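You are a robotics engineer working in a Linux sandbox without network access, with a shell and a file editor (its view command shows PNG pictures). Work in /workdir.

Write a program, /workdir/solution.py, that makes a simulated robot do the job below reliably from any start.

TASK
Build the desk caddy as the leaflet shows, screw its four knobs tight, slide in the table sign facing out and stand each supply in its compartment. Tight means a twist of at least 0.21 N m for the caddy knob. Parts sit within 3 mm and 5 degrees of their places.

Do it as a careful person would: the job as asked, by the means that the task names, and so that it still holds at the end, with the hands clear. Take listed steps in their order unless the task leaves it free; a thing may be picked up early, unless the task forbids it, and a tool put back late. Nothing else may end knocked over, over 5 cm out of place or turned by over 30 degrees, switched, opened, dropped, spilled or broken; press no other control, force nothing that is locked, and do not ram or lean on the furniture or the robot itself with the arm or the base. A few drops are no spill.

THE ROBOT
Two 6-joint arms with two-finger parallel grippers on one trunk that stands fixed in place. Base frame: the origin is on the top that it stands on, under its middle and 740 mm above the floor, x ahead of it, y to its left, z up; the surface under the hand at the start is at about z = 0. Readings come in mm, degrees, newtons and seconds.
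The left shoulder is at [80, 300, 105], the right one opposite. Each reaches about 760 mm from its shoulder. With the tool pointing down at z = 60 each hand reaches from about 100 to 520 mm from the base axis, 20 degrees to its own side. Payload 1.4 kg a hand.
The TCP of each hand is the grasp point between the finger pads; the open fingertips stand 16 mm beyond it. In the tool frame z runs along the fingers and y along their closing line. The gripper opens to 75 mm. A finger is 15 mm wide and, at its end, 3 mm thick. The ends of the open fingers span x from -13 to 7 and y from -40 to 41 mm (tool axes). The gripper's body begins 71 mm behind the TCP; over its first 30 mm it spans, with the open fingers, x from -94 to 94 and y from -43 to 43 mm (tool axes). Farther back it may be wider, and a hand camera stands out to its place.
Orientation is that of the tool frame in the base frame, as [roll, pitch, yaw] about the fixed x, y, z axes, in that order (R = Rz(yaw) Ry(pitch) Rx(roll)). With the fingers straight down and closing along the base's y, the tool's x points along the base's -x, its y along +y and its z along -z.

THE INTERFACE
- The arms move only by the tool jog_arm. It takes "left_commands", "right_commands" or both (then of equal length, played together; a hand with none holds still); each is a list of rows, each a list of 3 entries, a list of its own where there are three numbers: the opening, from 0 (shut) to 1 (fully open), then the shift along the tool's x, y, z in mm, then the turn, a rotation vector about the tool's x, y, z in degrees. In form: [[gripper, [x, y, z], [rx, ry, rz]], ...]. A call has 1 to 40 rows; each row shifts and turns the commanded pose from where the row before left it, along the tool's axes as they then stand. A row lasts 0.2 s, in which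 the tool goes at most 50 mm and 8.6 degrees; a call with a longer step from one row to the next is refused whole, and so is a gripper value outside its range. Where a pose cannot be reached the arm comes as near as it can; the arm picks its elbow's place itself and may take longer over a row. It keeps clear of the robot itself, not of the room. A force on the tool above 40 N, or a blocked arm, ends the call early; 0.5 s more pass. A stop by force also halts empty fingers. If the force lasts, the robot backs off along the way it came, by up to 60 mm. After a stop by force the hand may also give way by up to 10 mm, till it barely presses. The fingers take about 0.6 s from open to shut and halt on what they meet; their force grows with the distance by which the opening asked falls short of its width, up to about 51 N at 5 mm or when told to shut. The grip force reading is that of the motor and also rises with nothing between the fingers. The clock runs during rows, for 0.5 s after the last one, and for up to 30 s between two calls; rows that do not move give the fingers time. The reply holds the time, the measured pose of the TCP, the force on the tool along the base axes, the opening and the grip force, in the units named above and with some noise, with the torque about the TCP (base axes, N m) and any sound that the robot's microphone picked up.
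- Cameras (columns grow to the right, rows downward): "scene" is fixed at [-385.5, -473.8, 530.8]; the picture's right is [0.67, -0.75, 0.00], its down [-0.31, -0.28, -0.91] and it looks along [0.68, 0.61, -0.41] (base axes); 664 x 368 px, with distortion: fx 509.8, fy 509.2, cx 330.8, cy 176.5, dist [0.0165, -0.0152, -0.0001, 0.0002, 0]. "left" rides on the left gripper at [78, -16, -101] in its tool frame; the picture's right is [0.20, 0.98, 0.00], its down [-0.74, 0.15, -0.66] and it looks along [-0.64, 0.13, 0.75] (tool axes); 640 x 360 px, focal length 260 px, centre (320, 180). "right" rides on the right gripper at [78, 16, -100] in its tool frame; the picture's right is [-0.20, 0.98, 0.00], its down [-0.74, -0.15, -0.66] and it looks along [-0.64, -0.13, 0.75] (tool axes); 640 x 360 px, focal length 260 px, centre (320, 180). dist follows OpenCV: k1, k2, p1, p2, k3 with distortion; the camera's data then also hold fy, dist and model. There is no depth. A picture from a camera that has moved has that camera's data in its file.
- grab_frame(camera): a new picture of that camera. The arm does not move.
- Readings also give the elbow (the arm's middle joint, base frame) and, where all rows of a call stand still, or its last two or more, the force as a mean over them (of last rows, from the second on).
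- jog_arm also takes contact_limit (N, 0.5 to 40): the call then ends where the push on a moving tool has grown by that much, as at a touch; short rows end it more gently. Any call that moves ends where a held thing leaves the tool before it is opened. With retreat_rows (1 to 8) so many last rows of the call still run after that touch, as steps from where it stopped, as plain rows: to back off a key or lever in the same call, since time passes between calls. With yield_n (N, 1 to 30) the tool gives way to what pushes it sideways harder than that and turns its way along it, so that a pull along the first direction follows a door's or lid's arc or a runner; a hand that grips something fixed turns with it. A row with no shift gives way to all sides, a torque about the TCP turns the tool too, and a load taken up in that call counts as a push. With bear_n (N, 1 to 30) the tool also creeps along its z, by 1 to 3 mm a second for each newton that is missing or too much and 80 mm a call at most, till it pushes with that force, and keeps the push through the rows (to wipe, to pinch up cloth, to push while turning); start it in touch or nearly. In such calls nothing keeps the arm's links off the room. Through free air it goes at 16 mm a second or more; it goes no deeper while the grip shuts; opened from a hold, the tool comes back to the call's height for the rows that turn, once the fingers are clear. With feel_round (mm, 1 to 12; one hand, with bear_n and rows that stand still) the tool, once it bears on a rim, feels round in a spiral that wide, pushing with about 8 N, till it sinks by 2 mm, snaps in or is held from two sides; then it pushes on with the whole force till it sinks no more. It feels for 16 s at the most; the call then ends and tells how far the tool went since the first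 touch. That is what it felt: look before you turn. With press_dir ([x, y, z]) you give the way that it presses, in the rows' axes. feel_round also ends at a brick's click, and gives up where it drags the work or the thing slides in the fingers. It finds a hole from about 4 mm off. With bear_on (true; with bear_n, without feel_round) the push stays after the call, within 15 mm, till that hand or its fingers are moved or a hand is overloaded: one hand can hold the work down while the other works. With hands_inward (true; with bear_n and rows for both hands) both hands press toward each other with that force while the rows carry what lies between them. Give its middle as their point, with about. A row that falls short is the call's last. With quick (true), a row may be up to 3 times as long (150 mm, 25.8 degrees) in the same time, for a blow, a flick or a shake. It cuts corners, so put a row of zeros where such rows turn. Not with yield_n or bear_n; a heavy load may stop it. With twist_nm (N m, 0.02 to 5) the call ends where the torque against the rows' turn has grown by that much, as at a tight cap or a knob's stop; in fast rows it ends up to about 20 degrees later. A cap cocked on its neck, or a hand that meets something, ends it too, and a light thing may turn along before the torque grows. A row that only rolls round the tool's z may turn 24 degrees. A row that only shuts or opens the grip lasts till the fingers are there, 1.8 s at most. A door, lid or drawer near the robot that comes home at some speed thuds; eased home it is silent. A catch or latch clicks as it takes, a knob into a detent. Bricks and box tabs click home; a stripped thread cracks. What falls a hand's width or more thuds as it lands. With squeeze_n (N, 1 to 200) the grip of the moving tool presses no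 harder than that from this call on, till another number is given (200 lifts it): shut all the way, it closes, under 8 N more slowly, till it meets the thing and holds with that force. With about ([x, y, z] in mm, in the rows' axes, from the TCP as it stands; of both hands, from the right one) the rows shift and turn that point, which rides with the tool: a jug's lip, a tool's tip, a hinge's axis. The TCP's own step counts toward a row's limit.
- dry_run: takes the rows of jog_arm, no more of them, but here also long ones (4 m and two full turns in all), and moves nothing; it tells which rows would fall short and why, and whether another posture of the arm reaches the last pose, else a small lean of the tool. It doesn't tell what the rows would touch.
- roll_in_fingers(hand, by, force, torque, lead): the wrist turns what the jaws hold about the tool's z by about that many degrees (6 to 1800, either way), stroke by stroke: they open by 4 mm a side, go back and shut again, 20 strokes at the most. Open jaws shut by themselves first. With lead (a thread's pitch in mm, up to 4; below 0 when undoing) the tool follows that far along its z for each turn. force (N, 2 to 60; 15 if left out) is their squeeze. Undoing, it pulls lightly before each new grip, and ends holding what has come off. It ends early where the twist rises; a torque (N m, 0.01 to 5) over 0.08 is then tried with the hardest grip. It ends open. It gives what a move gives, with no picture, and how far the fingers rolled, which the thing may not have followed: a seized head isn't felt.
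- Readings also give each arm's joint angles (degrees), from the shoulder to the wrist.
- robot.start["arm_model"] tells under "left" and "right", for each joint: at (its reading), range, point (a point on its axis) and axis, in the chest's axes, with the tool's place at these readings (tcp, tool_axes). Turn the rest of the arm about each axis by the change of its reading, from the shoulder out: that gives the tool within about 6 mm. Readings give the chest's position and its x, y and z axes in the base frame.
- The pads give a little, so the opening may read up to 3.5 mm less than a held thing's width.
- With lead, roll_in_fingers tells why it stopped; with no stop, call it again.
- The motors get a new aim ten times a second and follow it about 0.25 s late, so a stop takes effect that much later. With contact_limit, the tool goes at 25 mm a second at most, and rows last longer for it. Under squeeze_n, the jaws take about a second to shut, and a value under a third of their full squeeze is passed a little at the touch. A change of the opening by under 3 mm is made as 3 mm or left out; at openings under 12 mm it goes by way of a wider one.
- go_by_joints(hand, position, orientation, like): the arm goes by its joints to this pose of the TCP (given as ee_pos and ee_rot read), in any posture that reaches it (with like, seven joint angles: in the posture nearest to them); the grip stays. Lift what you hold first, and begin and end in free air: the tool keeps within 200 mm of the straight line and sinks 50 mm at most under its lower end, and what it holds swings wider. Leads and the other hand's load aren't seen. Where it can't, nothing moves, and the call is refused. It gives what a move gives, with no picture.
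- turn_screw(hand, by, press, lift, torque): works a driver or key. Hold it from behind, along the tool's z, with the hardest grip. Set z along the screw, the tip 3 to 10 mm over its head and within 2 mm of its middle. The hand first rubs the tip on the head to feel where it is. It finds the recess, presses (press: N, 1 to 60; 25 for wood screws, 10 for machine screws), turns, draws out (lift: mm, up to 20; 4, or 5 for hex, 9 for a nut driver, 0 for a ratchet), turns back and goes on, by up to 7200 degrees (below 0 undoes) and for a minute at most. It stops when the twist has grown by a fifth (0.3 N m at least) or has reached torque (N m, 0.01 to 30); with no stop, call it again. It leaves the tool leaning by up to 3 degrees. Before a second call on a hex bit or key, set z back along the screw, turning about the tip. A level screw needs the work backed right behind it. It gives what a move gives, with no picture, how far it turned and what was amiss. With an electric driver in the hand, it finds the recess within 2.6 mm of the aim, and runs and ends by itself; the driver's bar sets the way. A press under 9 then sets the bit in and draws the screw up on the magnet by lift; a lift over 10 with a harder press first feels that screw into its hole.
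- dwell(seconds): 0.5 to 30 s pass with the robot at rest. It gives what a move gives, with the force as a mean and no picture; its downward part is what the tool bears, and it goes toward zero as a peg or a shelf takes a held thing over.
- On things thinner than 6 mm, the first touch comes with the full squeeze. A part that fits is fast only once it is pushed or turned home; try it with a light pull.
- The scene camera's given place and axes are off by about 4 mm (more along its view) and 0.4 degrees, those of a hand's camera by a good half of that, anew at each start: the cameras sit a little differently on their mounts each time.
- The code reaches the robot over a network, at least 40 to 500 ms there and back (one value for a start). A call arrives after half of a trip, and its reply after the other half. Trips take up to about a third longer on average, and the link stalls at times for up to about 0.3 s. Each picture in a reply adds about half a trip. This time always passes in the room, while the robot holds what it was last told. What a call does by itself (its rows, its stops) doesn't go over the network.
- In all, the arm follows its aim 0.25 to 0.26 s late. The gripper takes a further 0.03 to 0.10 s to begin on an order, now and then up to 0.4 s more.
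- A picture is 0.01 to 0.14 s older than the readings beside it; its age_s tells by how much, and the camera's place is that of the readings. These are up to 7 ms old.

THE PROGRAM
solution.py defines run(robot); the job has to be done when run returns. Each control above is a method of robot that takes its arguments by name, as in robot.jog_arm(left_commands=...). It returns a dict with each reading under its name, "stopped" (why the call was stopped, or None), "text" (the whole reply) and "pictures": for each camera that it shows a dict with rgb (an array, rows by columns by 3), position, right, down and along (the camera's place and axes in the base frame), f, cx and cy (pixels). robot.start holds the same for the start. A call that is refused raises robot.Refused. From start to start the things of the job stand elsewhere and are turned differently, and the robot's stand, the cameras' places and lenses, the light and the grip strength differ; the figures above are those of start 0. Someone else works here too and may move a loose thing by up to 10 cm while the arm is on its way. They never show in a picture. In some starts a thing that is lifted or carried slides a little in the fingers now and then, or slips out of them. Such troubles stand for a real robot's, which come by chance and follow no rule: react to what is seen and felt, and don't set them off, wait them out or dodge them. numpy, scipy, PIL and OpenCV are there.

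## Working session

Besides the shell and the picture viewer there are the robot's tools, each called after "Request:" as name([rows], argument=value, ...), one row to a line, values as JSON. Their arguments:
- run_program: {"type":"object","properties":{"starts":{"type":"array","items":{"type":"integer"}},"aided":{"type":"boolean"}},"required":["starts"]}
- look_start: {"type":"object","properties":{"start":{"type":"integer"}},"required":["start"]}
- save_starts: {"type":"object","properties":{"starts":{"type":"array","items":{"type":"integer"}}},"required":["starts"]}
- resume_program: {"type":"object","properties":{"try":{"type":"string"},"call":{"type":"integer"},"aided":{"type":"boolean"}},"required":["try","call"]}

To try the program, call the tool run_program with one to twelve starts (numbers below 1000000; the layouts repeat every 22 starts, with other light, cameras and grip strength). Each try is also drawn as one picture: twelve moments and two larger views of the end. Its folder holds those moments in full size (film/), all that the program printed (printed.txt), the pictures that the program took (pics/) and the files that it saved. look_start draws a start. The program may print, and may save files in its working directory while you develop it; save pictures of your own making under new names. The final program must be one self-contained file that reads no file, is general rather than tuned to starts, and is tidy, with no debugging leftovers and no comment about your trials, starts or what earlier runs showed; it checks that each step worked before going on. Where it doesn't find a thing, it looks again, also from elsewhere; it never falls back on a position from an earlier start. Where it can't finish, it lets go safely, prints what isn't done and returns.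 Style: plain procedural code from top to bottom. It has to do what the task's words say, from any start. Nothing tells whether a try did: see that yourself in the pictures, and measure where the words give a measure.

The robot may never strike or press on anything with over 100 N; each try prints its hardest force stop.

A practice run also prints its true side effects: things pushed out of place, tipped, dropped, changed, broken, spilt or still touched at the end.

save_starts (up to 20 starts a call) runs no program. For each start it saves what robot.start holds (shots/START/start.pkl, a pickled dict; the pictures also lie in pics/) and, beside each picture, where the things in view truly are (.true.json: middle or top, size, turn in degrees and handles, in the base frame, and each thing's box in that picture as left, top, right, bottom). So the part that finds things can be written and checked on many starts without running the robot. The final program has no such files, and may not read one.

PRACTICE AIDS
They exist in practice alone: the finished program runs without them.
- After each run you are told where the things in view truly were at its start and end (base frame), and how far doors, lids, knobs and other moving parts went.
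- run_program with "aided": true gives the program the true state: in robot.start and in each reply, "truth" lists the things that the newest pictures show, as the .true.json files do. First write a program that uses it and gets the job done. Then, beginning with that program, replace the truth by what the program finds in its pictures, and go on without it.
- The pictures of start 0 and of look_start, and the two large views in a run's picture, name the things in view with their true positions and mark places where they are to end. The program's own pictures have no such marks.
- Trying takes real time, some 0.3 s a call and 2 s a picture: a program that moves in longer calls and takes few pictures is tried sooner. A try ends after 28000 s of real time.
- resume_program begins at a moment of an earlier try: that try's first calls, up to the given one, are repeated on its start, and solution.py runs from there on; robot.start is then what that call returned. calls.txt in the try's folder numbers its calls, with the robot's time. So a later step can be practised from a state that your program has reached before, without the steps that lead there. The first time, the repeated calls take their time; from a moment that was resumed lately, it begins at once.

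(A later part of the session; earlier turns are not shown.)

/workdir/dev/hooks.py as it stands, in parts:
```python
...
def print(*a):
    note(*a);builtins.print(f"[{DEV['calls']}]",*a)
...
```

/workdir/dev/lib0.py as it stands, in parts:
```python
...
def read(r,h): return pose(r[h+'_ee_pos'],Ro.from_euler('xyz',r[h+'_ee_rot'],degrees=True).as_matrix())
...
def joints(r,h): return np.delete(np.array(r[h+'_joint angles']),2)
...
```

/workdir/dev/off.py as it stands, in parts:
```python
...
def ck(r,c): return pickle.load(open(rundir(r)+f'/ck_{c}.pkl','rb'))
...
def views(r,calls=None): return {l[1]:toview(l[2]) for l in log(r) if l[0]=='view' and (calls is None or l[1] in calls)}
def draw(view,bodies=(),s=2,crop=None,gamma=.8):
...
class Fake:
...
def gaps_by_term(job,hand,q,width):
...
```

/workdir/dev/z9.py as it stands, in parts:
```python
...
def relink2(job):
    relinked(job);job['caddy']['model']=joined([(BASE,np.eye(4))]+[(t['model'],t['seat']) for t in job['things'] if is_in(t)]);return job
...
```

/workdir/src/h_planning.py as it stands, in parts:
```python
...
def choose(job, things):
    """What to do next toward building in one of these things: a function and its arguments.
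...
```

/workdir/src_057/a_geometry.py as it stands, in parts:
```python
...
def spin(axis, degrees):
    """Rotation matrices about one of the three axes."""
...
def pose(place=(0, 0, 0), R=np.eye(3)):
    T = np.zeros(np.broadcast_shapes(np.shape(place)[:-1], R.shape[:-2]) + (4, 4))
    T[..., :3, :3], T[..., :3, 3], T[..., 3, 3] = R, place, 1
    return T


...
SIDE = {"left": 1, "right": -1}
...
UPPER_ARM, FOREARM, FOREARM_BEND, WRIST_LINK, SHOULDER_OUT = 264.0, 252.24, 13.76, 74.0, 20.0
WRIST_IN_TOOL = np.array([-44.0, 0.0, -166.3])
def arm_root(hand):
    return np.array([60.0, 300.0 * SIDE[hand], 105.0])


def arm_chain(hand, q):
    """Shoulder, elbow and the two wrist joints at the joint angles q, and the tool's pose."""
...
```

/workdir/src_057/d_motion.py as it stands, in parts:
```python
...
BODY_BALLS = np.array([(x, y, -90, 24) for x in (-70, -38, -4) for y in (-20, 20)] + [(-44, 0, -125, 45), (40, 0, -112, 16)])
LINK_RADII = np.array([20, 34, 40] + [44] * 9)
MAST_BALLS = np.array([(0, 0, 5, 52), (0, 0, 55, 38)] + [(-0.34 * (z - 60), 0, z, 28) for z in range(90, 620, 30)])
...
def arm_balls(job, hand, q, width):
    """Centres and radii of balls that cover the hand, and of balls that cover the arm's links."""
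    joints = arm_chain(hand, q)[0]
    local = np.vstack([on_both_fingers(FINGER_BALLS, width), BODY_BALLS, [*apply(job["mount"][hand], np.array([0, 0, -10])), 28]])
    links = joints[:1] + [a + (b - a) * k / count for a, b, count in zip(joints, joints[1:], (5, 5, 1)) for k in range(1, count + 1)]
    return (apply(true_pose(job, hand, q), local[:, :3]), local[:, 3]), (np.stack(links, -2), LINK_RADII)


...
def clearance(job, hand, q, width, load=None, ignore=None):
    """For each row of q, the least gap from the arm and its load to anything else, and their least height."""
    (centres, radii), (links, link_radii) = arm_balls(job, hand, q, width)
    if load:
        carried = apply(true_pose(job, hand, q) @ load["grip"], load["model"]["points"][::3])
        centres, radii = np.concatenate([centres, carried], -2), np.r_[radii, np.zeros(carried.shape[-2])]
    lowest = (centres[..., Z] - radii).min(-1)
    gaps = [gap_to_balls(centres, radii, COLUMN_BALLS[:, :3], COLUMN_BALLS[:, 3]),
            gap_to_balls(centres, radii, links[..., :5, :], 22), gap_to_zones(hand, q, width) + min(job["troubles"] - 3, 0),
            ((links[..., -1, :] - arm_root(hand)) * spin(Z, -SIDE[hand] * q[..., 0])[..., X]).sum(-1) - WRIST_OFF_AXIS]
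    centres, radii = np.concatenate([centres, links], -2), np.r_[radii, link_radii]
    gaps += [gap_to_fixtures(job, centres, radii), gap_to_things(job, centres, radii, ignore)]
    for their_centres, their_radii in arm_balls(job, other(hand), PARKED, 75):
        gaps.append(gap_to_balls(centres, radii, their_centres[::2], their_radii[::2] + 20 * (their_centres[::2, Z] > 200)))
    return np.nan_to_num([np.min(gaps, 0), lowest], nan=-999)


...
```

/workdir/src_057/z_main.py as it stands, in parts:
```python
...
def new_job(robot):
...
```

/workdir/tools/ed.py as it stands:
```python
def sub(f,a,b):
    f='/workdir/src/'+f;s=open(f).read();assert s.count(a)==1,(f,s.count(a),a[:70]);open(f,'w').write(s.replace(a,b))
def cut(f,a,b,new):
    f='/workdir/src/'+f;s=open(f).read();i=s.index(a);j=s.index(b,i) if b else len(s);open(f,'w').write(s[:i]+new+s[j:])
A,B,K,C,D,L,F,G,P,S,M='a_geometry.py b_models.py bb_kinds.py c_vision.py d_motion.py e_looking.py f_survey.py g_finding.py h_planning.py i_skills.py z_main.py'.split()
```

```bash
cd /workdir && cat > /tmp/a.py <<'EOF'
exec(open('/workdir/dev/z9.py').read())
job=relink2(ck('057_start482',758))
y,f=job['far edge'];print([(int(a),int(b)) for a,b in zip(y,f)][::2]);print(job['back wall'],job['side edges'])
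q=np.array([-8.4,61.1,30.5,87.5,91,-8.5]);print(gaps_by_term(job,'right',q,48));(c,r),(L,lr)=arm_balls(job,'right',q[None],48);print(L[0]);print(c[0][-3:])
print(job['error']['right'])
V=views('057_start482',[762,765])
cv2.imwrite('/workdir/v/v1.png',np.hstack([draw(v,s=1) for v in V.values()]))
EOF
python3 /tmp/a.py; ls runs/057_start482/film runs/057_start482 | grep -v ck_ | head -40; cat src/f_survey.py
```

```text
[(-1000, 405), (-980, 405), (-960, 405), (-940, 405), (-920, 405), (-900, 405), (-880, 405), (-860, 405), (-840, 405), (-820, 405), (-800, 405), (-780, 405), (-760, 405), (-740, 405), (-720, 405), (-700, 405), (-680, 715), (-660, 715), (-640, 715), (-620, 715), (-600, 655), (-580, 655), (-560, 655), (-540, 655), (-520, 655), (-500, 655), (-480, 655), (-460, 655), (-440, 655), (-420, 655), (-400, 715), (-380, 715), (-360, 715), (-340, 655), (-320, 655), (-300, 415), (-280, 415), (-260, 415), (-240, 415), (-220, 415), (-200, 415), (-180, 415), (-160, 415), (-140, 415), (-120, 415), (-100, 425), (-80, 425), (-60, 425), (-40, 425), (-20, 425), (0, 425), (20, 425), (40, 425), (60, 425), (80, 425), (100, 425), (120, 435), (140, 435), (160, 645), (180, 645), (200, 645), (220, 645), (240, 645), (260, 645), (280, 645), (300, 645), (320, 645), (340, 655), (360, 655), (380, 655), (400, 655), (420, 655), (440, 655), (460, 655), (480, 655), (500, 655), (520, 655), (540, 655), (560, 655), (580, 655), (600, 655), (620, 655), (640, 405), (660, 405), (680, 405), (700, 405), (720, 405), (740, 405), (760, 405), (780, 405), (800, 405), (820, 405), (840, 405), (860, 405), (880, 405), (900, 405), (920, 405), (940, 405), (960, 405), (980, 405), (1000, 405), (1020, 405), (1040, 405), (1060, 405)]
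640.0 (np.float64(-1000.0), np.float64(640.0))
[(16.0, 'hand', 'room'), (20.1, 'hand', 0, 'knob'), (36.8, 'link', 1, 'pencil tube'), (42.5, 'link', 'room'), (42.6, 'link', 1, 'table sign')]
[[  79.79 -302.92  105.  ]
 [ 125.51 -309.67  130.52]
 [ 171.24 -316.43  156.03]
 [ 216.97 -323.18  181.55]
 [ 262.7  -329.93  207.07]
 [ 308.43 -336.68  232.59]
 [ 357.22 -343.89  243.21]
 [ 406.   -351.09  253.84]
 [ 454.79 -358.3   264.47]
 [ 503.58 -365.5   275.09]
 [ 552.36 -372.71  285.72]
 [ 553.51 -372.88  211.73]]
[[ 554.23 -374.24  170.85]
 [ 470.41 -374.76  156.72]
 [ 427.16 -357.64  153.56]]
(array([[ 1.  ,  0.  , -0.02,  5.37],
       [-0.  ,  1.  , -0.  , -0.95],
       [ 0.02,  0.  ,  1.  , -7.14],
       [ 0.  ,  0.  ,  0.  ,  1.  ]]), array([-0.11,  0.52, -0.26,  1.16, -1.03, -0.35]), array([[ 1.,  0., -0.,  0.],
       [-0.,  1., -0.,  0.],
       [ 0.,  0.,  1.,  0.],
       [ 0.,  0.,  0.,  1.]]))
runs/057_start482:
calls.txt
film
film.png
log.pkl
notes.txt
pics
printed.txt
solution.py

runs/057_start482/film:
00_0s.png
01_51s.png
02_111s.png
03_179s.png
04_325s.png
05_515s.png
06_829s.png
07_1020s.png
08_1255s.png
09_1549s.png
10_1904s.png
11_2265s.png
# ---------------------------------------------------------------- finding everything on the table

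def table_places(step):
    """A grid over the part of the table that the arms may reach."""
    return np.stack(np.meshgrid(np.arange(-100, 721, step), np.arange(-1000, 1061, step), [0.0], indexing="ij"), -1)[:, :, 0]


def seen_at(view, image, points):
    """The image's values where these points appear."""
    return sample(image, project(view, points.reshape(-1, 3)).reshape(-1, points.shape[-2], 2)).reshape(points.shape[:-1])


def widened(view, colour, pixels):
    return cv2.dilate(view["like"][colour].astype(np.float32), np.ones((pixels, pixels)))


def base_guesses(views):
    """Poses at which a view shows a wooden square with the four stripes round it, the best first."""
    guesses, places = [], table_places(10).reshape(-1, 3)
    inner = np.array([(x, y, FLOOR) for x in (-40, 0, 40) for y in (-40, 0, 40)])
    stripe = np.array([(x, y, FLOOR) for x in (-22, 0, 22) for y in (-54, -63, -72)])
    for view in views:
        sight = sight_of(view["camera"], view["free"], places)
        near = np.flatnonzero((sight > 0.15) & (places[:, X] < 480))
        near = near[seen_at(view, view["like"][WOOD], places[near, None] + inner).mean(1) > 0.5] if len(near) else near
        if len(near):
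            poses = (pose(places[near])[:, None] @ pose(R=spin(Z, np.arange(0, 360.0, 10))))[:800].reshape(-1, 4, 4)
            stripes = [seen_at(view, widened(view, colour, 5), apply(poses @ upright(0, 0, 0, 90 * k), stripe))
                       for k, colour in enumerate((RED, YELLOW, GREEN, BLUE))]
            scores = np.reshape(stripes, (4, -1, 3, 3)).max(3).mean((0, 2))
            scores *= seen_at(view, view["like"][WOOD], apply(poses, inner)).mean(1)
            guesses.append((scores.max() * sight[near[scores.argmax() // 36]] ** 0.2, poses[scores.argmax()], view))
    return sorted(guesses, key=lambda guess: -guess[0])


def nearest_hands(job, place):
    return sorted(job["hands"], key=lambda hand: np.linalg.norm(arm_root(hand) - place))


def places_near(hand, radius):
    places = table_places(45).reshape(-1, 3)
    return places[(np.linalg.norm(places - arm_root(hand), axis=1) < radius) & (places[:, X] < 560)]


def get_bearings(job):
    """Looks over the table with both hands, finds the base and calibrates on it; returns the views."""
    views, sightings, open_views = [], [], {}
    job.update(UNKNOWN_ROOM, hands=list(SIDE))
    for hand in SIDE:
        set_opening(job, hand, 75)
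        open_views[hand] = [look(job, hand)]
        park(job, hand)
        open_views[hand].append(look(job, hand))
        set_opening(job, hand, 0)
    for _ in range(3):
        for hand in SIDE:
            views += look_over(job, hand, places_near(hand, 680), 8, [v for v in views if v["hand"] == hand])
            measure_tint(job, [v for v in views + open_views[hand] if v["hand"] == hand])
            measure_mount(job, open_views[hand])
        for view in views:
            place_camera(job, view)
        for score, job["caddy"]["pose"], view in base_guesses(views)[:6]:
            note("base guess", score, job["caddy"]["pose"][:2, 3], yaw_of(job["caddy"]["pose"]))
            if sight_base(job, view, sightings, 18):
                break
        if sightings:
            break
    else:
        raise RuntimeError("the base is nowhere to be seen")
    job["caddy"]["state"] = "loose"
    for hand in nearest_hands(job, job["caddy"]["pose"][:3, 3]):
        if not calibrate(job, hand, sightings, views):
            job["hands"].remove(hand)
    for view in views:
        place_camera(job, view)
    return [view for view in views if view["hand"] in job["hands"]]
```

View /workdir/v/v1.png

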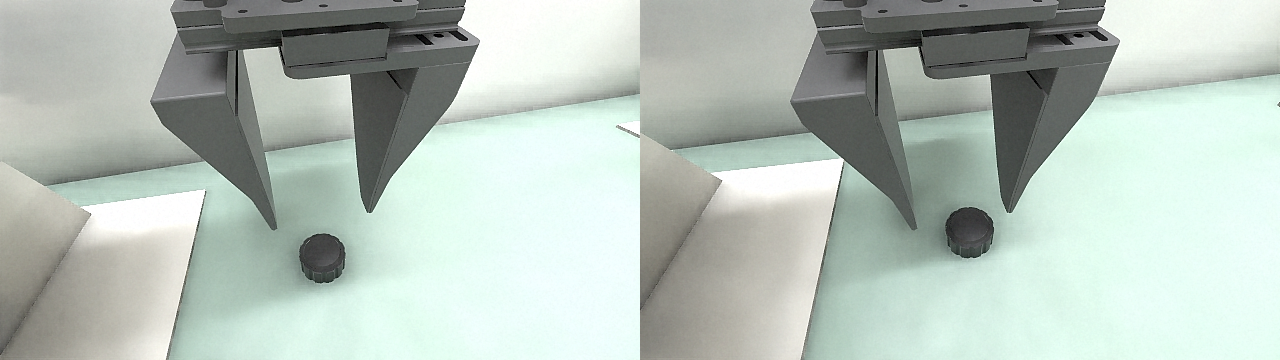

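View /workdir/runs/057_start482/film/08_1255s.png

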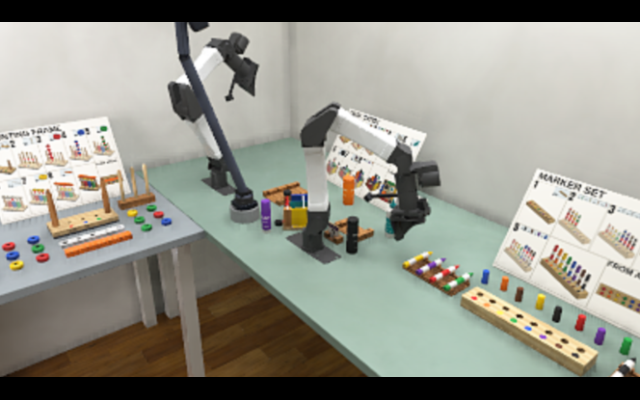

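```bash
cd /workdir && cat src/g_finding.py
```

```text
def table_share(views, points):
    """For each point, how much of the sight of it goes through to the bare table."""
    sight, table = np.zeros((2, len(points)))
    for view in views:
        weight = clear_sight(view, points)
        weight = weight ** 2 * (weight > 0.04)
        sight, table = sight + weight, table + weight * view["like"][TABLE][nearest_pixels(view, points)]
    return table / (sight + 1e-9)


def map_room(job, views):
    """Notes where the leaflets and the walls begin, and where the table is covered by something unknown."""
    for view in views:
        note_cover(job, view)
    places = table_places(10)
    x, y = places[:, 0, X], places[0, :, Y]
    share = table_share(views, places.reshape(-1, 3)).reshape(len(x), len(y))
    bare, surely_bare = share > 0.15, share > 0.85 * np.percentile(share, 90)
    covered = ~ndimage.binary_opening(bare, np.ones((3, 3))) & (x > NEAREST_LEAFLET)[:, None]
    far = np.where(ndimage.binary_opening(covered, np.ones((7, 9))), x[:, None], x[-1]).min(0) - 5
    lanes = y[surely_bare[x < NEAREST_LEAFLET].mean(0) > 0.25]
    right, left = lanes.min(initial=-NEAREST_WALL), lanes.max(initial=NEAREST_WALL)
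    rows = x[surely_bare[:, (right <= y) & (y <= left)].mean(1) > 0.15]
    job["far edge"], job["side edges"] = (y, ndimage.minimum_filter1d(far, 5)), (right, left)
    job["back wall"] = min(np.percentile(far, 85), rows.max(initial=NEAREST_BACK_WALL))
    job["clutter"] = KDTree(places[~bare][is_vacant(job, places[~bare], 25), :2])


def note_cover(job, view):
    """Notes for each pixel how far off the nearest known thing is that covers it."""
    view["cover"] = np.full(view["rgb"].shape[:2], 1e4, np.float32)
    middles = [(apply(inv(view["camera"]) @ t["pose"], t["model"]["points"].mean(0)), t) for t in standing_things(job)]
    for middle, thing in sorted(middles, key=lambda m: -m[0][Z]):
        if middle[Z] > 80:
            outline = project(view, apply(thing["pose"], thing["model"]["points"])).astype(np.int32)
            cv2.fillConvexPoly(view["cover"], cv2.convexHull(outline), float(middle[Z]))


def clear_sight(view, points):
    """How well the view shows each point, where no known thing is in the way."""
    depth = apply(inv(view["camera"]), points)[..., Z]
    return sight_of(view["camera"], view["free"], points) * (depth < view["cover"][nearest_pixels(view, points)])


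def agreement(views, poses, marks, colours):
    """For each pose, how well the views agree that these marks have one of these colours."""
    points = apply(poses, np.array(marks, float))
    sight, match = np.full(points.shape[:2], 0.1), np.zeros(points.shape[:2])
    for view in views:
        near = np.flatnonzero(sight_of(view["camera"], view["free"], points[:, 0]) > 0.06)
        weight = clear_sight(view, points[near].reshape(-1, 3)).reshape(-1, len(marks))
        image = np.max([widened(view, colour, 4) for colour in colours], 0)
        sight[near] += weight
        match[near] += weight * image[nearest_pixels(view, points[near])].T
    return (match / sight).mean(1)


def grounded(job, places):
    """These places, on the table or on the base."""
    on_base = np.abs(apply(inv(job["caddy"]["pose"]), places)[:, :2]).max(1) < 70
    return np.c_[places[:, :2], FLOOR * on_base]


def is_vacant(job, places, margin=8):
    """Which of these places are not taken by anything known."""
    spots = grounded(job, places)[:, None] + [0, 0, 9]
    return np.min([gap_to_room(job, spots, 0)] + [gap_to_thing(t, spots, margin) for t in standing_things(job)], 0) > 0


def solitude(job, places):
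    """Less than 1 for places within something large and unknown."""
    return 1 - 0.5 * ramp(job["clutter"].query_ball_point(places[:, :2], 60, return_length=True), 20, 50)


def likely_poses(job, views, thing):
    """Where the thing may be, the best first: its colours are there and not round about."""
    marks, colours, (reach, _, length) = thing["marks"], thing["colours"], thing["model"]["bounds"][1]
    rest, places = centred(thing, thing["rest"]), grounded(job, table_places(6).reshape(-1, 3))
    places = places[is_vacant(job, places) & (is_lying(thing) | (places[:, Z] == 0))]
    first = agreement(views, pose(places) @ rest, marks[np.abs(apply(rest, marks)[:, :2]).max(1) < 1], colours)
    first -= agreement(views, pose(places), [(0, 0, 15 + (2 * reach if is_lying(thing) else length))], colours) / 2
    places = places[np.argsort(-first * solitude(job, places))[:max(1, min(700, (first > 0.2).sum()))]]
    poses = (pose(places[:, None], spin(Z, np.arange(0, 360.0, 10 if has_heading(thing) else 360))) @ rest).reshape(-1, 4, 4)
    about = np.array([*(spin(Z, np.arange(0, 360.0, 90)) @ [reach + 14, 0, 0.7 * length]), (0, 0, length + 14), (0, 0, -14)])
    scores = agreement(views, poses, marks, colours) - agreement(views, poses, about[apply(rest, about)[:, Z] > 0], colours)
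    scores *= solitude(job, poses[:, :3, 3])
    if thing["rack"]:
        scores *= ramp(agreement(views, poses, RACK_MARKS, [BROWN]), -0.1, 0.5)
    found = []
    while len(found) < 5 + thing["count"] and scores.max() > 0.15:
        found.append(poses[scores.argmax()])
        note("likely", thing["name"], scores.max(), found[-1][:2, 3], yaw_of(found[-1]))
        scores[np.linalg.norm((poses - found[-1])[:, :2, 3], axis=1) < 35] = 0
    return found


def confirm(job, views, thing):
    """Fits the thing to the views that show its supposed place best; tells how well they bear it out."""
    corners, marks = apply(thing["pose"], np.array(thing["model"]["bounds"])), apply(thing["pose"], thing["marks"])
    sights = np.array([sight_of(v["camera"], v["free"], corners).min() * (clear_sight(v, marks) > 0).mean() for v in views])
    found, matches = [], []
    for n in np.argsort(-sights)[:min(6, (sights > 0.06).sum())]:
        matches.append(locate(job, views[n], thing, 24 if thing["thickness"] > 28 else 12))
        if matches[-1]:
            found.append([*thing["pose"][:3, 3], yaw_of(thing["pose"] @ inv(thing["rest"]))])
            shift = np.subtract(found, found[-1])
            shift = np.median(np.c_[shift[:, :3], wrap(shift[:, 3], 360 / len(thing["signs"]))], 0)
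            thing["pose"] = levelled(pose(shift[:3]) @ turned(thing["pose"], shift[3]), thing["rest"])
    note("confirm", thing["name"], thing["pose"][:2, 3], np.array(matches))
    return sum(sorted(matches)[-3:]) / np.clip(len(matches), 1.3, 3)


def has_room(job, thing):
    """Whether the thing can be where it is supposed to be, without being inside anything known."""
    marks = apply(thing["pose"], thing["marks"])
    return is_vacant(job, marks[:1])[0] and (thing["rack"] or all(gap_to_thing(rack, marks[None], 0) > 0 for rack in job["racks"]))


def find(job, views, kind, least=0.45):
    """Looks in the views for the lost things of this kind, which must match this well; lying ones a little better."""
    for rest in kind["rests"]:
        lost, candidates = [t for t in lost_things(job) if t["name"] == kind["name"]], []
        for view in views if lost else []:
            note_cover(job, view)
        for guess in likely_poses(job, views, dict(lost[0], rest=rest)) if lost else []:
            seen = dict(lost[0], rest=pose([0, 0, guess[Z, 3]], rest[:3, :3]), pose=guess, signs=0 * lost[0]["signs"], state="loose")
            candidates.append((confirm(job, views, seen), seen))
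        for match, seen in sorted(candidates, key=lambda c: -c[0]):
            if lost and match > least + 0.08 * is_lying(seen) and has_room(job, seen):
                lost.pop(0).update(seen)
                job["racks"] += [rack_of(seen)] * seen["rack"]
                note("found", seen["name"], match, seen["pose"][:3, 3], yaw_of(seen["pose"]), seen["signs"])


def lost_things(job):
    return [t for t in job["things"] if t["state"] == "lost"]


def pushed_aside(job):
    """The things that can no longer stand where they were seen, since the caddy has come there."""
    return [t for t in standing_things(job)[1:]
            if not is_lying(t) and gap_to_thing(job["caddy"], raised(t["pose"], 3)[None, :3, 3], t["thickness"] / 2) < -5]


def find_caddy(job, views):
    """Looks in the views for the caddy near where it was."""
    seen = [dict(job["caddy"]) for _ in views]
    matches = [locate(job, view, caddy, 112) for view, caddy in zip(views, seen)]
    if max(matches, default=0) > 0.4:
        job["caddy"].update(seen[np.argmax(matches)], state="loose")


def look_round(job, places, count, earlier=()):
    """Takes up to count pictures of these places with each hand that is near them."""
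    views = []
    for hand in job["hands"]:
        near = places[np.linalg.norm(places - arm_root(hand), axis=1) < 660]
        if len(near) > len(places) / 5:
            views += look_over(job, hand, near[::1 + len(near) // 400], count, [*earlier, *views])
    return views


def survey(job):
    """Maps the table and finds the things on it, with closer looks at all that is not bare table."""
    views = get_bearings(job)
    map_room(job, views)
    for _ in range(3):
        views += look_round(job, np.pad(job["clutter"].data, ((0, 0), (0, 1))), 4, views)
        for least in (0.6, 0.45):
            for kind in KINDS:
                find(job, views, kind, least)
            map_room(job, views)
        if not lost_things(job):
            break
    job["floor"] = OVER_CLUTTER


def search(job, thing):
    """Looks for a lost thing, first round where it was last seen and then farther off."""
    job["floor"], views, places = OVER_EVERYTHING, [], table_places(25).reshape(-1, 3)
    for hand in [hand for hand in job["hands"] if not job["held"][hand]]:
        job["opening"][hand] = 0
    for radius, count in ((150, 3), (300, 4), (2000, 8)):
        near = places[np.linalg.norm(places - thing.get("pose", job["caddy"]["pose"])[:3, 3], axis=1) < radius]
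        views += look_round(job, near[gap_to_room(job, near[:, None], 0) > 0], count, views)
        if thing is job["caddy"]:
            find_caddy(job, views)
        else:
            find(job, views, thing)
        if thing["state"] != "lost":
            job["floor"] = OVER_CLUTTER
            return
    raise RuntimeError(f"the {thing['name']} is nowhere to be seen")
```

```bash
cd /workdir && cat > /tmp/a.py <<'EOF'
exec(open('/workdir/dev/z9.py').read())
ims=[]
for n in (0,1):
    R=Fake(n);job=new_job(R);p=R.start['pictures']['scene'];s=2.4
    im=cv2.resize(p['rgb'][...,::-1],None,fx=s,fy=s,interpolation=cv2.INTER_CUBIC)
    A=np.array([p['right'],p['down'],p['along']])
    for hand in SIDE:
        q=job['aim'][hand];(c,r),(L,lr)=arm_balls(job,hand,q[None],75)
        for C,Rr,col in ((c[0][-9:],r[-9:],(0,255,0)),(L[0],lr,(255,0,255))):
            for x,rad in zip(C,Rr):
                d=A@(x-p['position']);u=(np.array([p['cx'],p['cy']])+p['f']*d[:2]/d[2]+.5)*s
                cv2.circle(im,tuple(u.astype(int)),int(rad*p['f']/d[2]*s),col,1,cv2.LINE_AA)
    ims.append(im)
    print(L[0][-3:],p['position'])
cv2.imwrite('/workdir/v/v1.png',ims[0])
EOF
python3 /tmp/a.py; sed -n 60,150p src/a_geometry.py
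```

```text
[[ 398.5  -297.15  354.72]
 [ 448.84 -296.73  358.01]
 [ 446.39 -296.75  284.05]] [-385.5 -473.8  530.8]
[[ 394.92 -296.98  357.81]
 [ 445.23 -296.52  361.44]
 [ 443.56 -296.54  287.46]] [  97.4 -951.7  569.1]


def levelled(T, rest):
    """The pose nearest to T in which a thing rests on the table as it does in the pose rest."""
    return pose(T[:3, 3] * [1, 1, 0]) @ turned(rest, yaw_of(T @ inv(rest)))


def wrap(degrees, period=360):
    return (degrees + period / 2) % period - period / 2


def is_near(a, b, limit):
    """Whether two poses differ by less than this many millimetres and degrees."""
    return np.abs(offset(a, b)).max() < limit


def nudge(T, step):
    """T moved in its own axes by three shifts and a rotation vector."""
    return T @ pose(step[:3], Rotation.from_rotvec(step[3:], degrees=True).as_matrix())


def offset(A, B):
    """The step that nudges A to B."""
    D = inv(A) @ B
    return np.concatenate([D[..., :3, 3], Rotation.from_matrix(D[..., :3, :3]).as_rotvec(degrees=True)], -1)


def between(A, B, count):
    """Poses on the straight way from A to B, without A."""
    return np.array([nudge(A, offset(A, B) * k / count) for k in range(1, count + 1)])


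def ramp(x, zero, one):
    return np.clip((x - zero) / (one - zero), 0, 1)


def band(x, a, b, c, d):
    return np.minimum(ramp(x, a, b), ramp(x, d, c))


# ---------------------------------------------------------------- the arms' kinematics

SIDE = {"left": 1, "right": -1}
LOWEST = np.array([-148, -88, 29, -88, 2, -118.0])
HIGHEST = np.array([173, 118, 147, 88, 178, 118.0])
UPPER_ARM, FOREARM, FOREARM_BEND, WRIST_LINK, SHOULDER_OUT = 264.0, 252.24, 13.76, 74.0, 20.0
WRIST_IN_TOOL = np.array([-44.0, 0.0, -166.3])


def arm_root(hand):
    return np.array([60.0, 300.0 * SIDE[hand], 105.0])


def arm_chain(hand, q):
    """Shoulder, elbow and the two wrist joints at the joint angles q, and the tool's pose."""
    q = np.moveaxis(np.asarray(q, float), -1, 0)
    swing, pitch = spin(Z, -SIDE[hand] * q[0]), q[1] + q[2] + q[3] - 180
    joints = [arm_root(hand) + SHOULDER_OUT * swing[..., X]]
    for length, angle in ((UPPER_ARM, q[1]), (FOREARM, q[1] + q[2] - FOREARM_BEND), (-WRIST_LINK, pitch)):
        joints.append(joints[-1] + length * (swing @ spin(Y, angle))[..., Z])
    R = swing @ spin(Y, pitch) @ spin(X, SIDE[hand] * (q[4] - 90)) @ spin(Z, SIDE[hand] * q[5]) @ DOWN
    return joints, pose(joints[-1] - R @ WRIST_IN_TOOL, R)


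def tool_at(hand, q):
    return arm_chain(hand, q)[1]


def joints_for(hand, T):
    """Joint angles for the tool pose T; not a number where it is too far away."""
    wrist = T[..., :3, 3] + T[..., :3, :3] @ WRIST_IN_TOOL - arm_root(hand)
    swing = np.degrees(np.arctan2(wrist[..., Y], wrist[..., X]))
    M = spin(Z, -swing) @ T[..., :3, :3] @ DOWN
    pitch = np.arctan2(M[..., 0, 2], M[..., 2, 2])
    lean = np.degrees(np.arcsin(np.clip(-M[..., 1, 2], -1, 1)))
    roll = np.degrees(np.arctan2(M[..., 1, 0], M[..., 1, 1]))
    out = np.hypot(wrist[..., X], wrist[..., Y]) - SHOULDER_OUT + WRIST_LINK * np.sin(pitch)
    up = wrist[..., Z] + WRIST_LINK * np.cos(pitch)
    cosine = (out ** 2 + up ** 2 - UPPER_ARM ** 2 - FOREARM ** 2) / (2 * UPPER_ARM * FOREARM)
    bend = np.arccos(np.where(np.abs(cosine) <= 1, cosine, np.nan))
    shoulder = np.degrees(np.arctan2(out, up) - np.arctan2(FOREARM * np.sin(bend), UPPER_ARM + FOREARM * cosine))
    elbow = np.degrees(bend) + FOREARM_BEND
    s = SIDE[hand]
    return np.stack([-s * swing, shoulder, elbow, 180 + np.degrees(pitch) - shoulder - elbow, 90 + s * lean, s * roll], -1)


def joint_room(q):
    """Degrees left to the nearest joint limit."""
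    return np.nan_to_num(np.minimum(q - LOWEST, HIGHEST - q).min(-1), nan=-999)
```

View /workdir/v/v1.png

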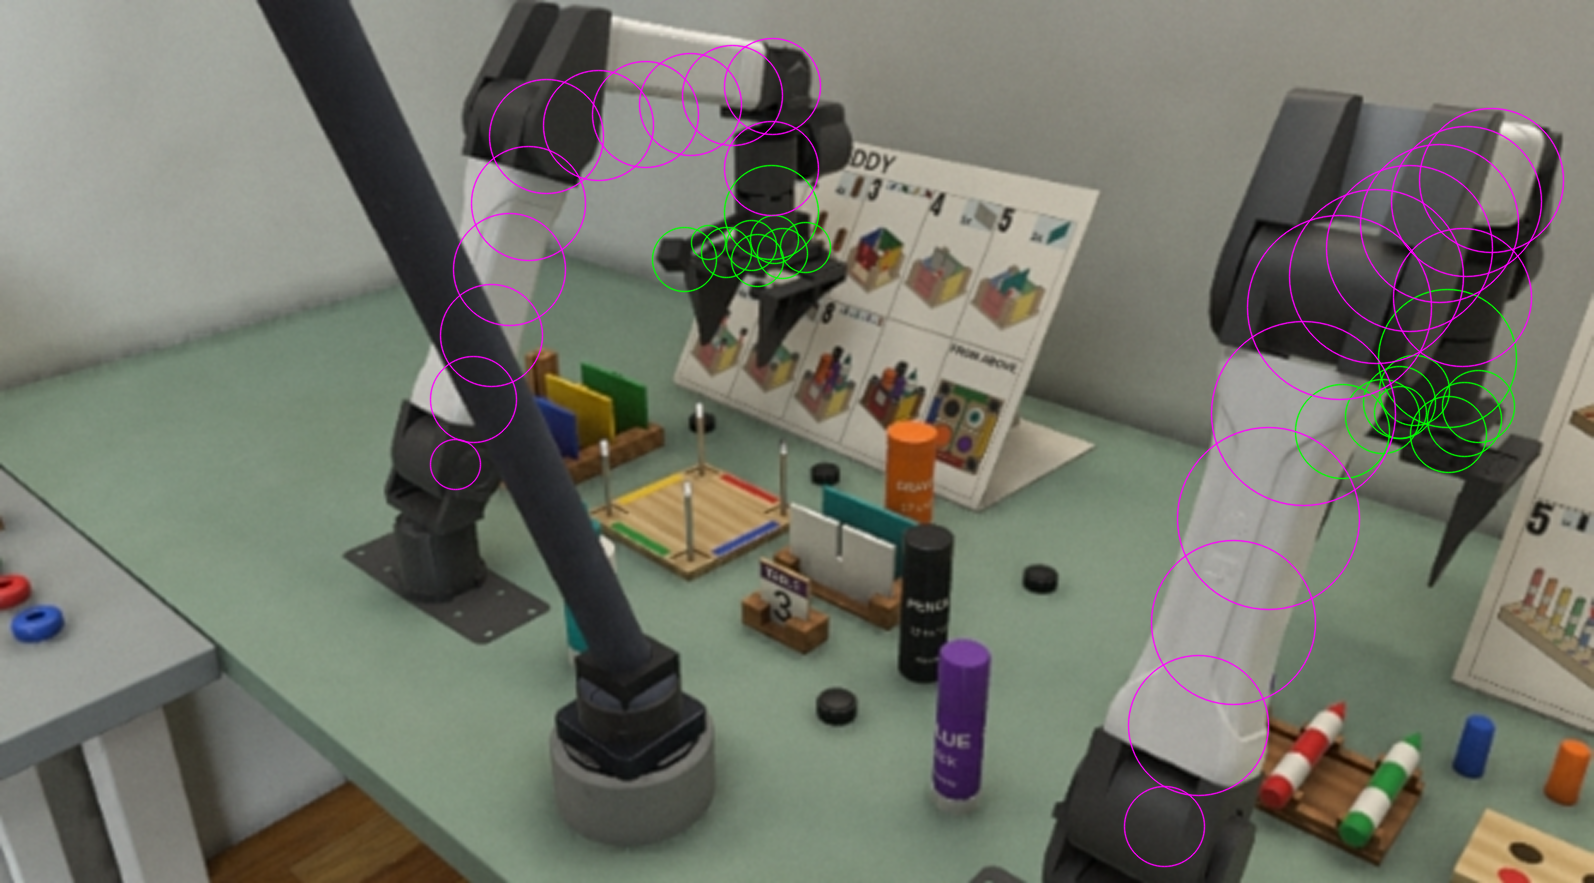

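```bash
cd /workdir && cat > /tmp/a.py <<'EOF'
exec(open('/workdir/dev/z9.py').read())
ims=[]
ns=sorted(int(os.path.basename(d)) for d in glob.glob('/workdir/shots/*')) if 0 else range(22)
for n in ns:
    try: R=Fake(n)
    except: continue
    job=new_job(R);p=R.start['pictures']['scene'];s=4
    A=np.array([p['right'],p['down'],p['along']])
    for hand in SIDE:
        q=job['aim'][hand];J,T=arm_chain(hand,q);W=J[3]
        d=A@(W-p['position']);u=np.array([p['cx'],p['cy']])+p['f']*d[:2]/d[2]
        side=abs((W-p['position'])[1])/np.linalg.norm(W-p['position'])
        if side<.75 or not(50<u[0]<610 and 25<u[1]<310): continue
        im=cv2.resize(p['rgb'][...,::-1],None,fx=s,fy=s,interpolation=cv2.INTER_CUBIC)
        im=np.clip(255*(im/255.)**.6,0,255).astype(np.uint8)
        down=(J[3]-J[2])/74;sw=spin(Z,-SIDE[hand]*q[0]);fwd=np.cross(down,sw[:,1])
        for x,rad,col in ((J[2],44,(255,0,255)),(W,44,(255,0,255)),(W+65*fwd,38,(0,255,255))):
            d=A@(x-p['position']);v=(np.array([p['cx'],p['cy']])+p['f']*d[:2]/d[2]+.5)*s
            cv2.circle(im,tuple(v.astype(int)),int(rad*p['f']/d[2]*s),col,1,cv2.LINE_AA)
        im=np.pad(im,((300,300),(300,300),(0,0)));x,y=(u*s).astype(int)+300
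        ims.append((side,im[y-230:y+170,x-260:x+260]));print(n,hand,round(side,2),fwd)
ims=[i for _,i in sorted(ims,key=lambda a:-a[0])[:6]]
while len(ims)<6: ims.append(ims[0]*0)
cv2.imwrite('/workdir/v/v1.png',np.vstack([np.hstack(ims[:3]),np.hstack(ims[3:])]))
EOF
python3 /tmp/a.py
```

```text
1 right 0.83 [ 1.    0.01 -0.02]
3 left 0.77 [ 1.   -0.01 -0.02]
4 left 0.8 [ 1.   -0.01 -0.01]
7 left 0.89 [ 1.   -0.01 -0.01]
7 right 0.76 [ 1.    0.01 -0.04]
8 left 0.79 [ 1.   -0.01 -0.02]
10 left 0.83 [ 1.   -0.01 -0.02]
15 left 0.81 [ 1.   -0.01 -0.02]
16 left 0.81 [ 1.   -0.01 -0.02]
17 left 0.78 [ 1.   -0.01 -0.02]
19 left 0.79 [ 1.   -0.01 -0.02]
```

View /workdir/v/v1.png

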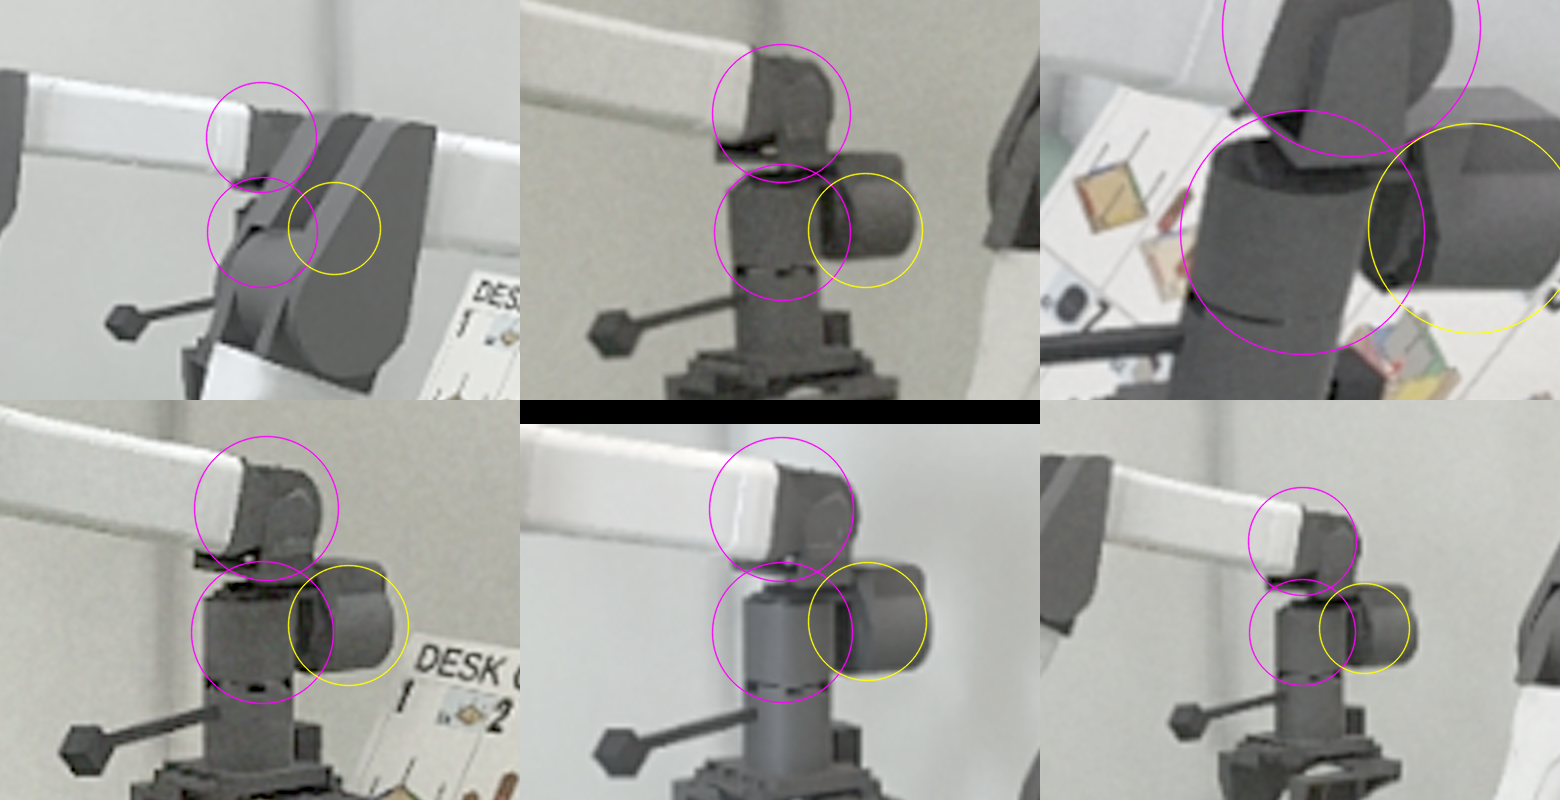

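```bash
cd /workdir && grep -n "arm_chain\|LINK_RADII\|links" src/*.py | cut -c1-170; cat dev/y21.py; cat > /tmp/e2.py <<'EOF'
exec(open('/workdir/tools/ed.py').read())
sub(A,'WRIST_LINK, SHOULDER_OUT = 264.0, 252.24, 13.76, 74.0, 20.0','WRIST_LINK, WRIST_MOTOR, SHOULDER_OUT = 264.0, 252.24, 13.76, 74.0, 62.0, 20.0')
sub(A,'"""Shoulder, elbow and the two wrist joints at the joint angles q, and the tool\'s pose."""','"""Shoulder, elbow, the two wrist joints and the motor ahead of them at the joint angles q, and the tool\'s pose."""')
sub(A,'(-WRIST_LINK, pitch)):','(-WRIST_LINK, pitch), (WRIST_MOTOR, pitch + 90)):')
sub(A,'pose(joints[-1] - R @ WRIST_IN_TOOL, R)','pose(joints[3] - R @ WRIST_IN_TOOL, R)')
sub(D,'[44] * 9)','[44] * 9 + [41])')
sub(D,'(5, 5, 1))','(5, 5, 1, 1))')
sub(D,'((links[..., -1, :] - arm_root(hand))','((links[..., -2, :] - arm_root(hand))')
EOF
python3 /tmp/e2.py; python3 - <<'EOF'
import sys
exec(open('/workdir/dev/z9.py').read())
job=relink2(ck('057_start482',758))
q=np.array([-8.4,61.1,30.5,87.5,91,-8.5]);print(gaps_by_term(job,'right',q,48));(c,r),(L,lr)=arm_balls(job,'right',q[None],48);print(L[0][-3:])
choose(job,[t for t in job['things'] if t['name']=='knob' and t['state']!='built'])
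EOF
```

```text
src/a_geometry.py:113:def arm_chain(hand, q):
src/a_geometry.py:125:    return arm_chain(hand, q)[1]
src/d_motion.py:44:LINK_RADII = np.array([20, 34, 40] + [44] * 9)
src/d_motion.py:66:    """Centres and radii of balls that cover the hand, and of balls that cover the arm's links."""
src/d_motion.py:67:    joints = arm_chain(hand, q)[0]
src/d_motion.py:69:    links = joints[:1] + [a + (b - a) * k / count for a, b, count in zip(joints, joints[1:], (5, 5, 1)) for k in range(1, count + 1)]
src/d_motion.py:70:    return (apply(true_pose(job, hand, q), local[:, :3]), local[:, 3]), (np.stack(links, -2), LINK_RADII)
src/d_motion.py:129:    (centres, radii), (links, link_radii) = arm_balls(job, hand, q, width)
src/d_motion.py:135:            gap_to_balls(centres, radii, links[..., :5, :], 22), gap_to_zones(hand, q, width) + min(job["troubles"] - 3, 0),
src/d_motion.py:136:            ((links[..., -1, :] - arm_root(hand)) * spin(Z, -SIDE[hand] * q[..., 0])[..., X]).sum(-1) - WRIST_OFF_AXIS]
src/d_motion.py:137:    centres, radii = np.concatenate([centres, links], -2), np.r_[radii, link_radii]
exec(open('/workdir/dev/off.py').read())
import re,time
# compare logged "direct" costs and stroke lengths with what the present code gives
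for r in sys.argv[2:]:
    N=open(rundir(r)+'/notes.txt').read().split('\n');out=[];t0=time.time()
    for i,n in enumerate(N):
        if 'CHECKPOINT before' in n and re.search(sys.argv[1],n):
            c=int(n[1:].split()[0]);m=N[i+1]
            job=last_ck(r,c)
            if ' direct ' in m:
                name=n.split('before ')[1];left=[t for t in job['things'] if t['name']==name and t['state'] in('loose','held')]
                out.append('%s %s>%.1f'%(name[:6],m.split()[-1],best_way(job,ways_to_take(job,left))[0]))
            elif 'tightening' in m:
                k=[t for t in job['things'] if t['state']=='started'][0];b=best_stroke(job,k)
                out.append('stroke %s>%s'%(m.split()[-1] if ' tighten ' in m else 'slide',len(b[3]) if len(b)>1 else 0))
    print(r,round(time.time()-t0),' | '.join(out))
[(-15.8, 'link', 'room'), (16.0, 'hand', 'room'), (20.1, 'hand', 0, 'knob'), (36.8, 'link', 1, 'pencil tube'), (42.6, 'link', 1, 'table sign')]
[[ 552.36 -372.71  285.72]
 [ 553.51 -372.88  211.73]
 [ 614.84 -381.93  212.7 ]]
direct knob inf
choice building_plans relay right knob 20.0 [278.91 -62.91   0.  ] -116.8
```

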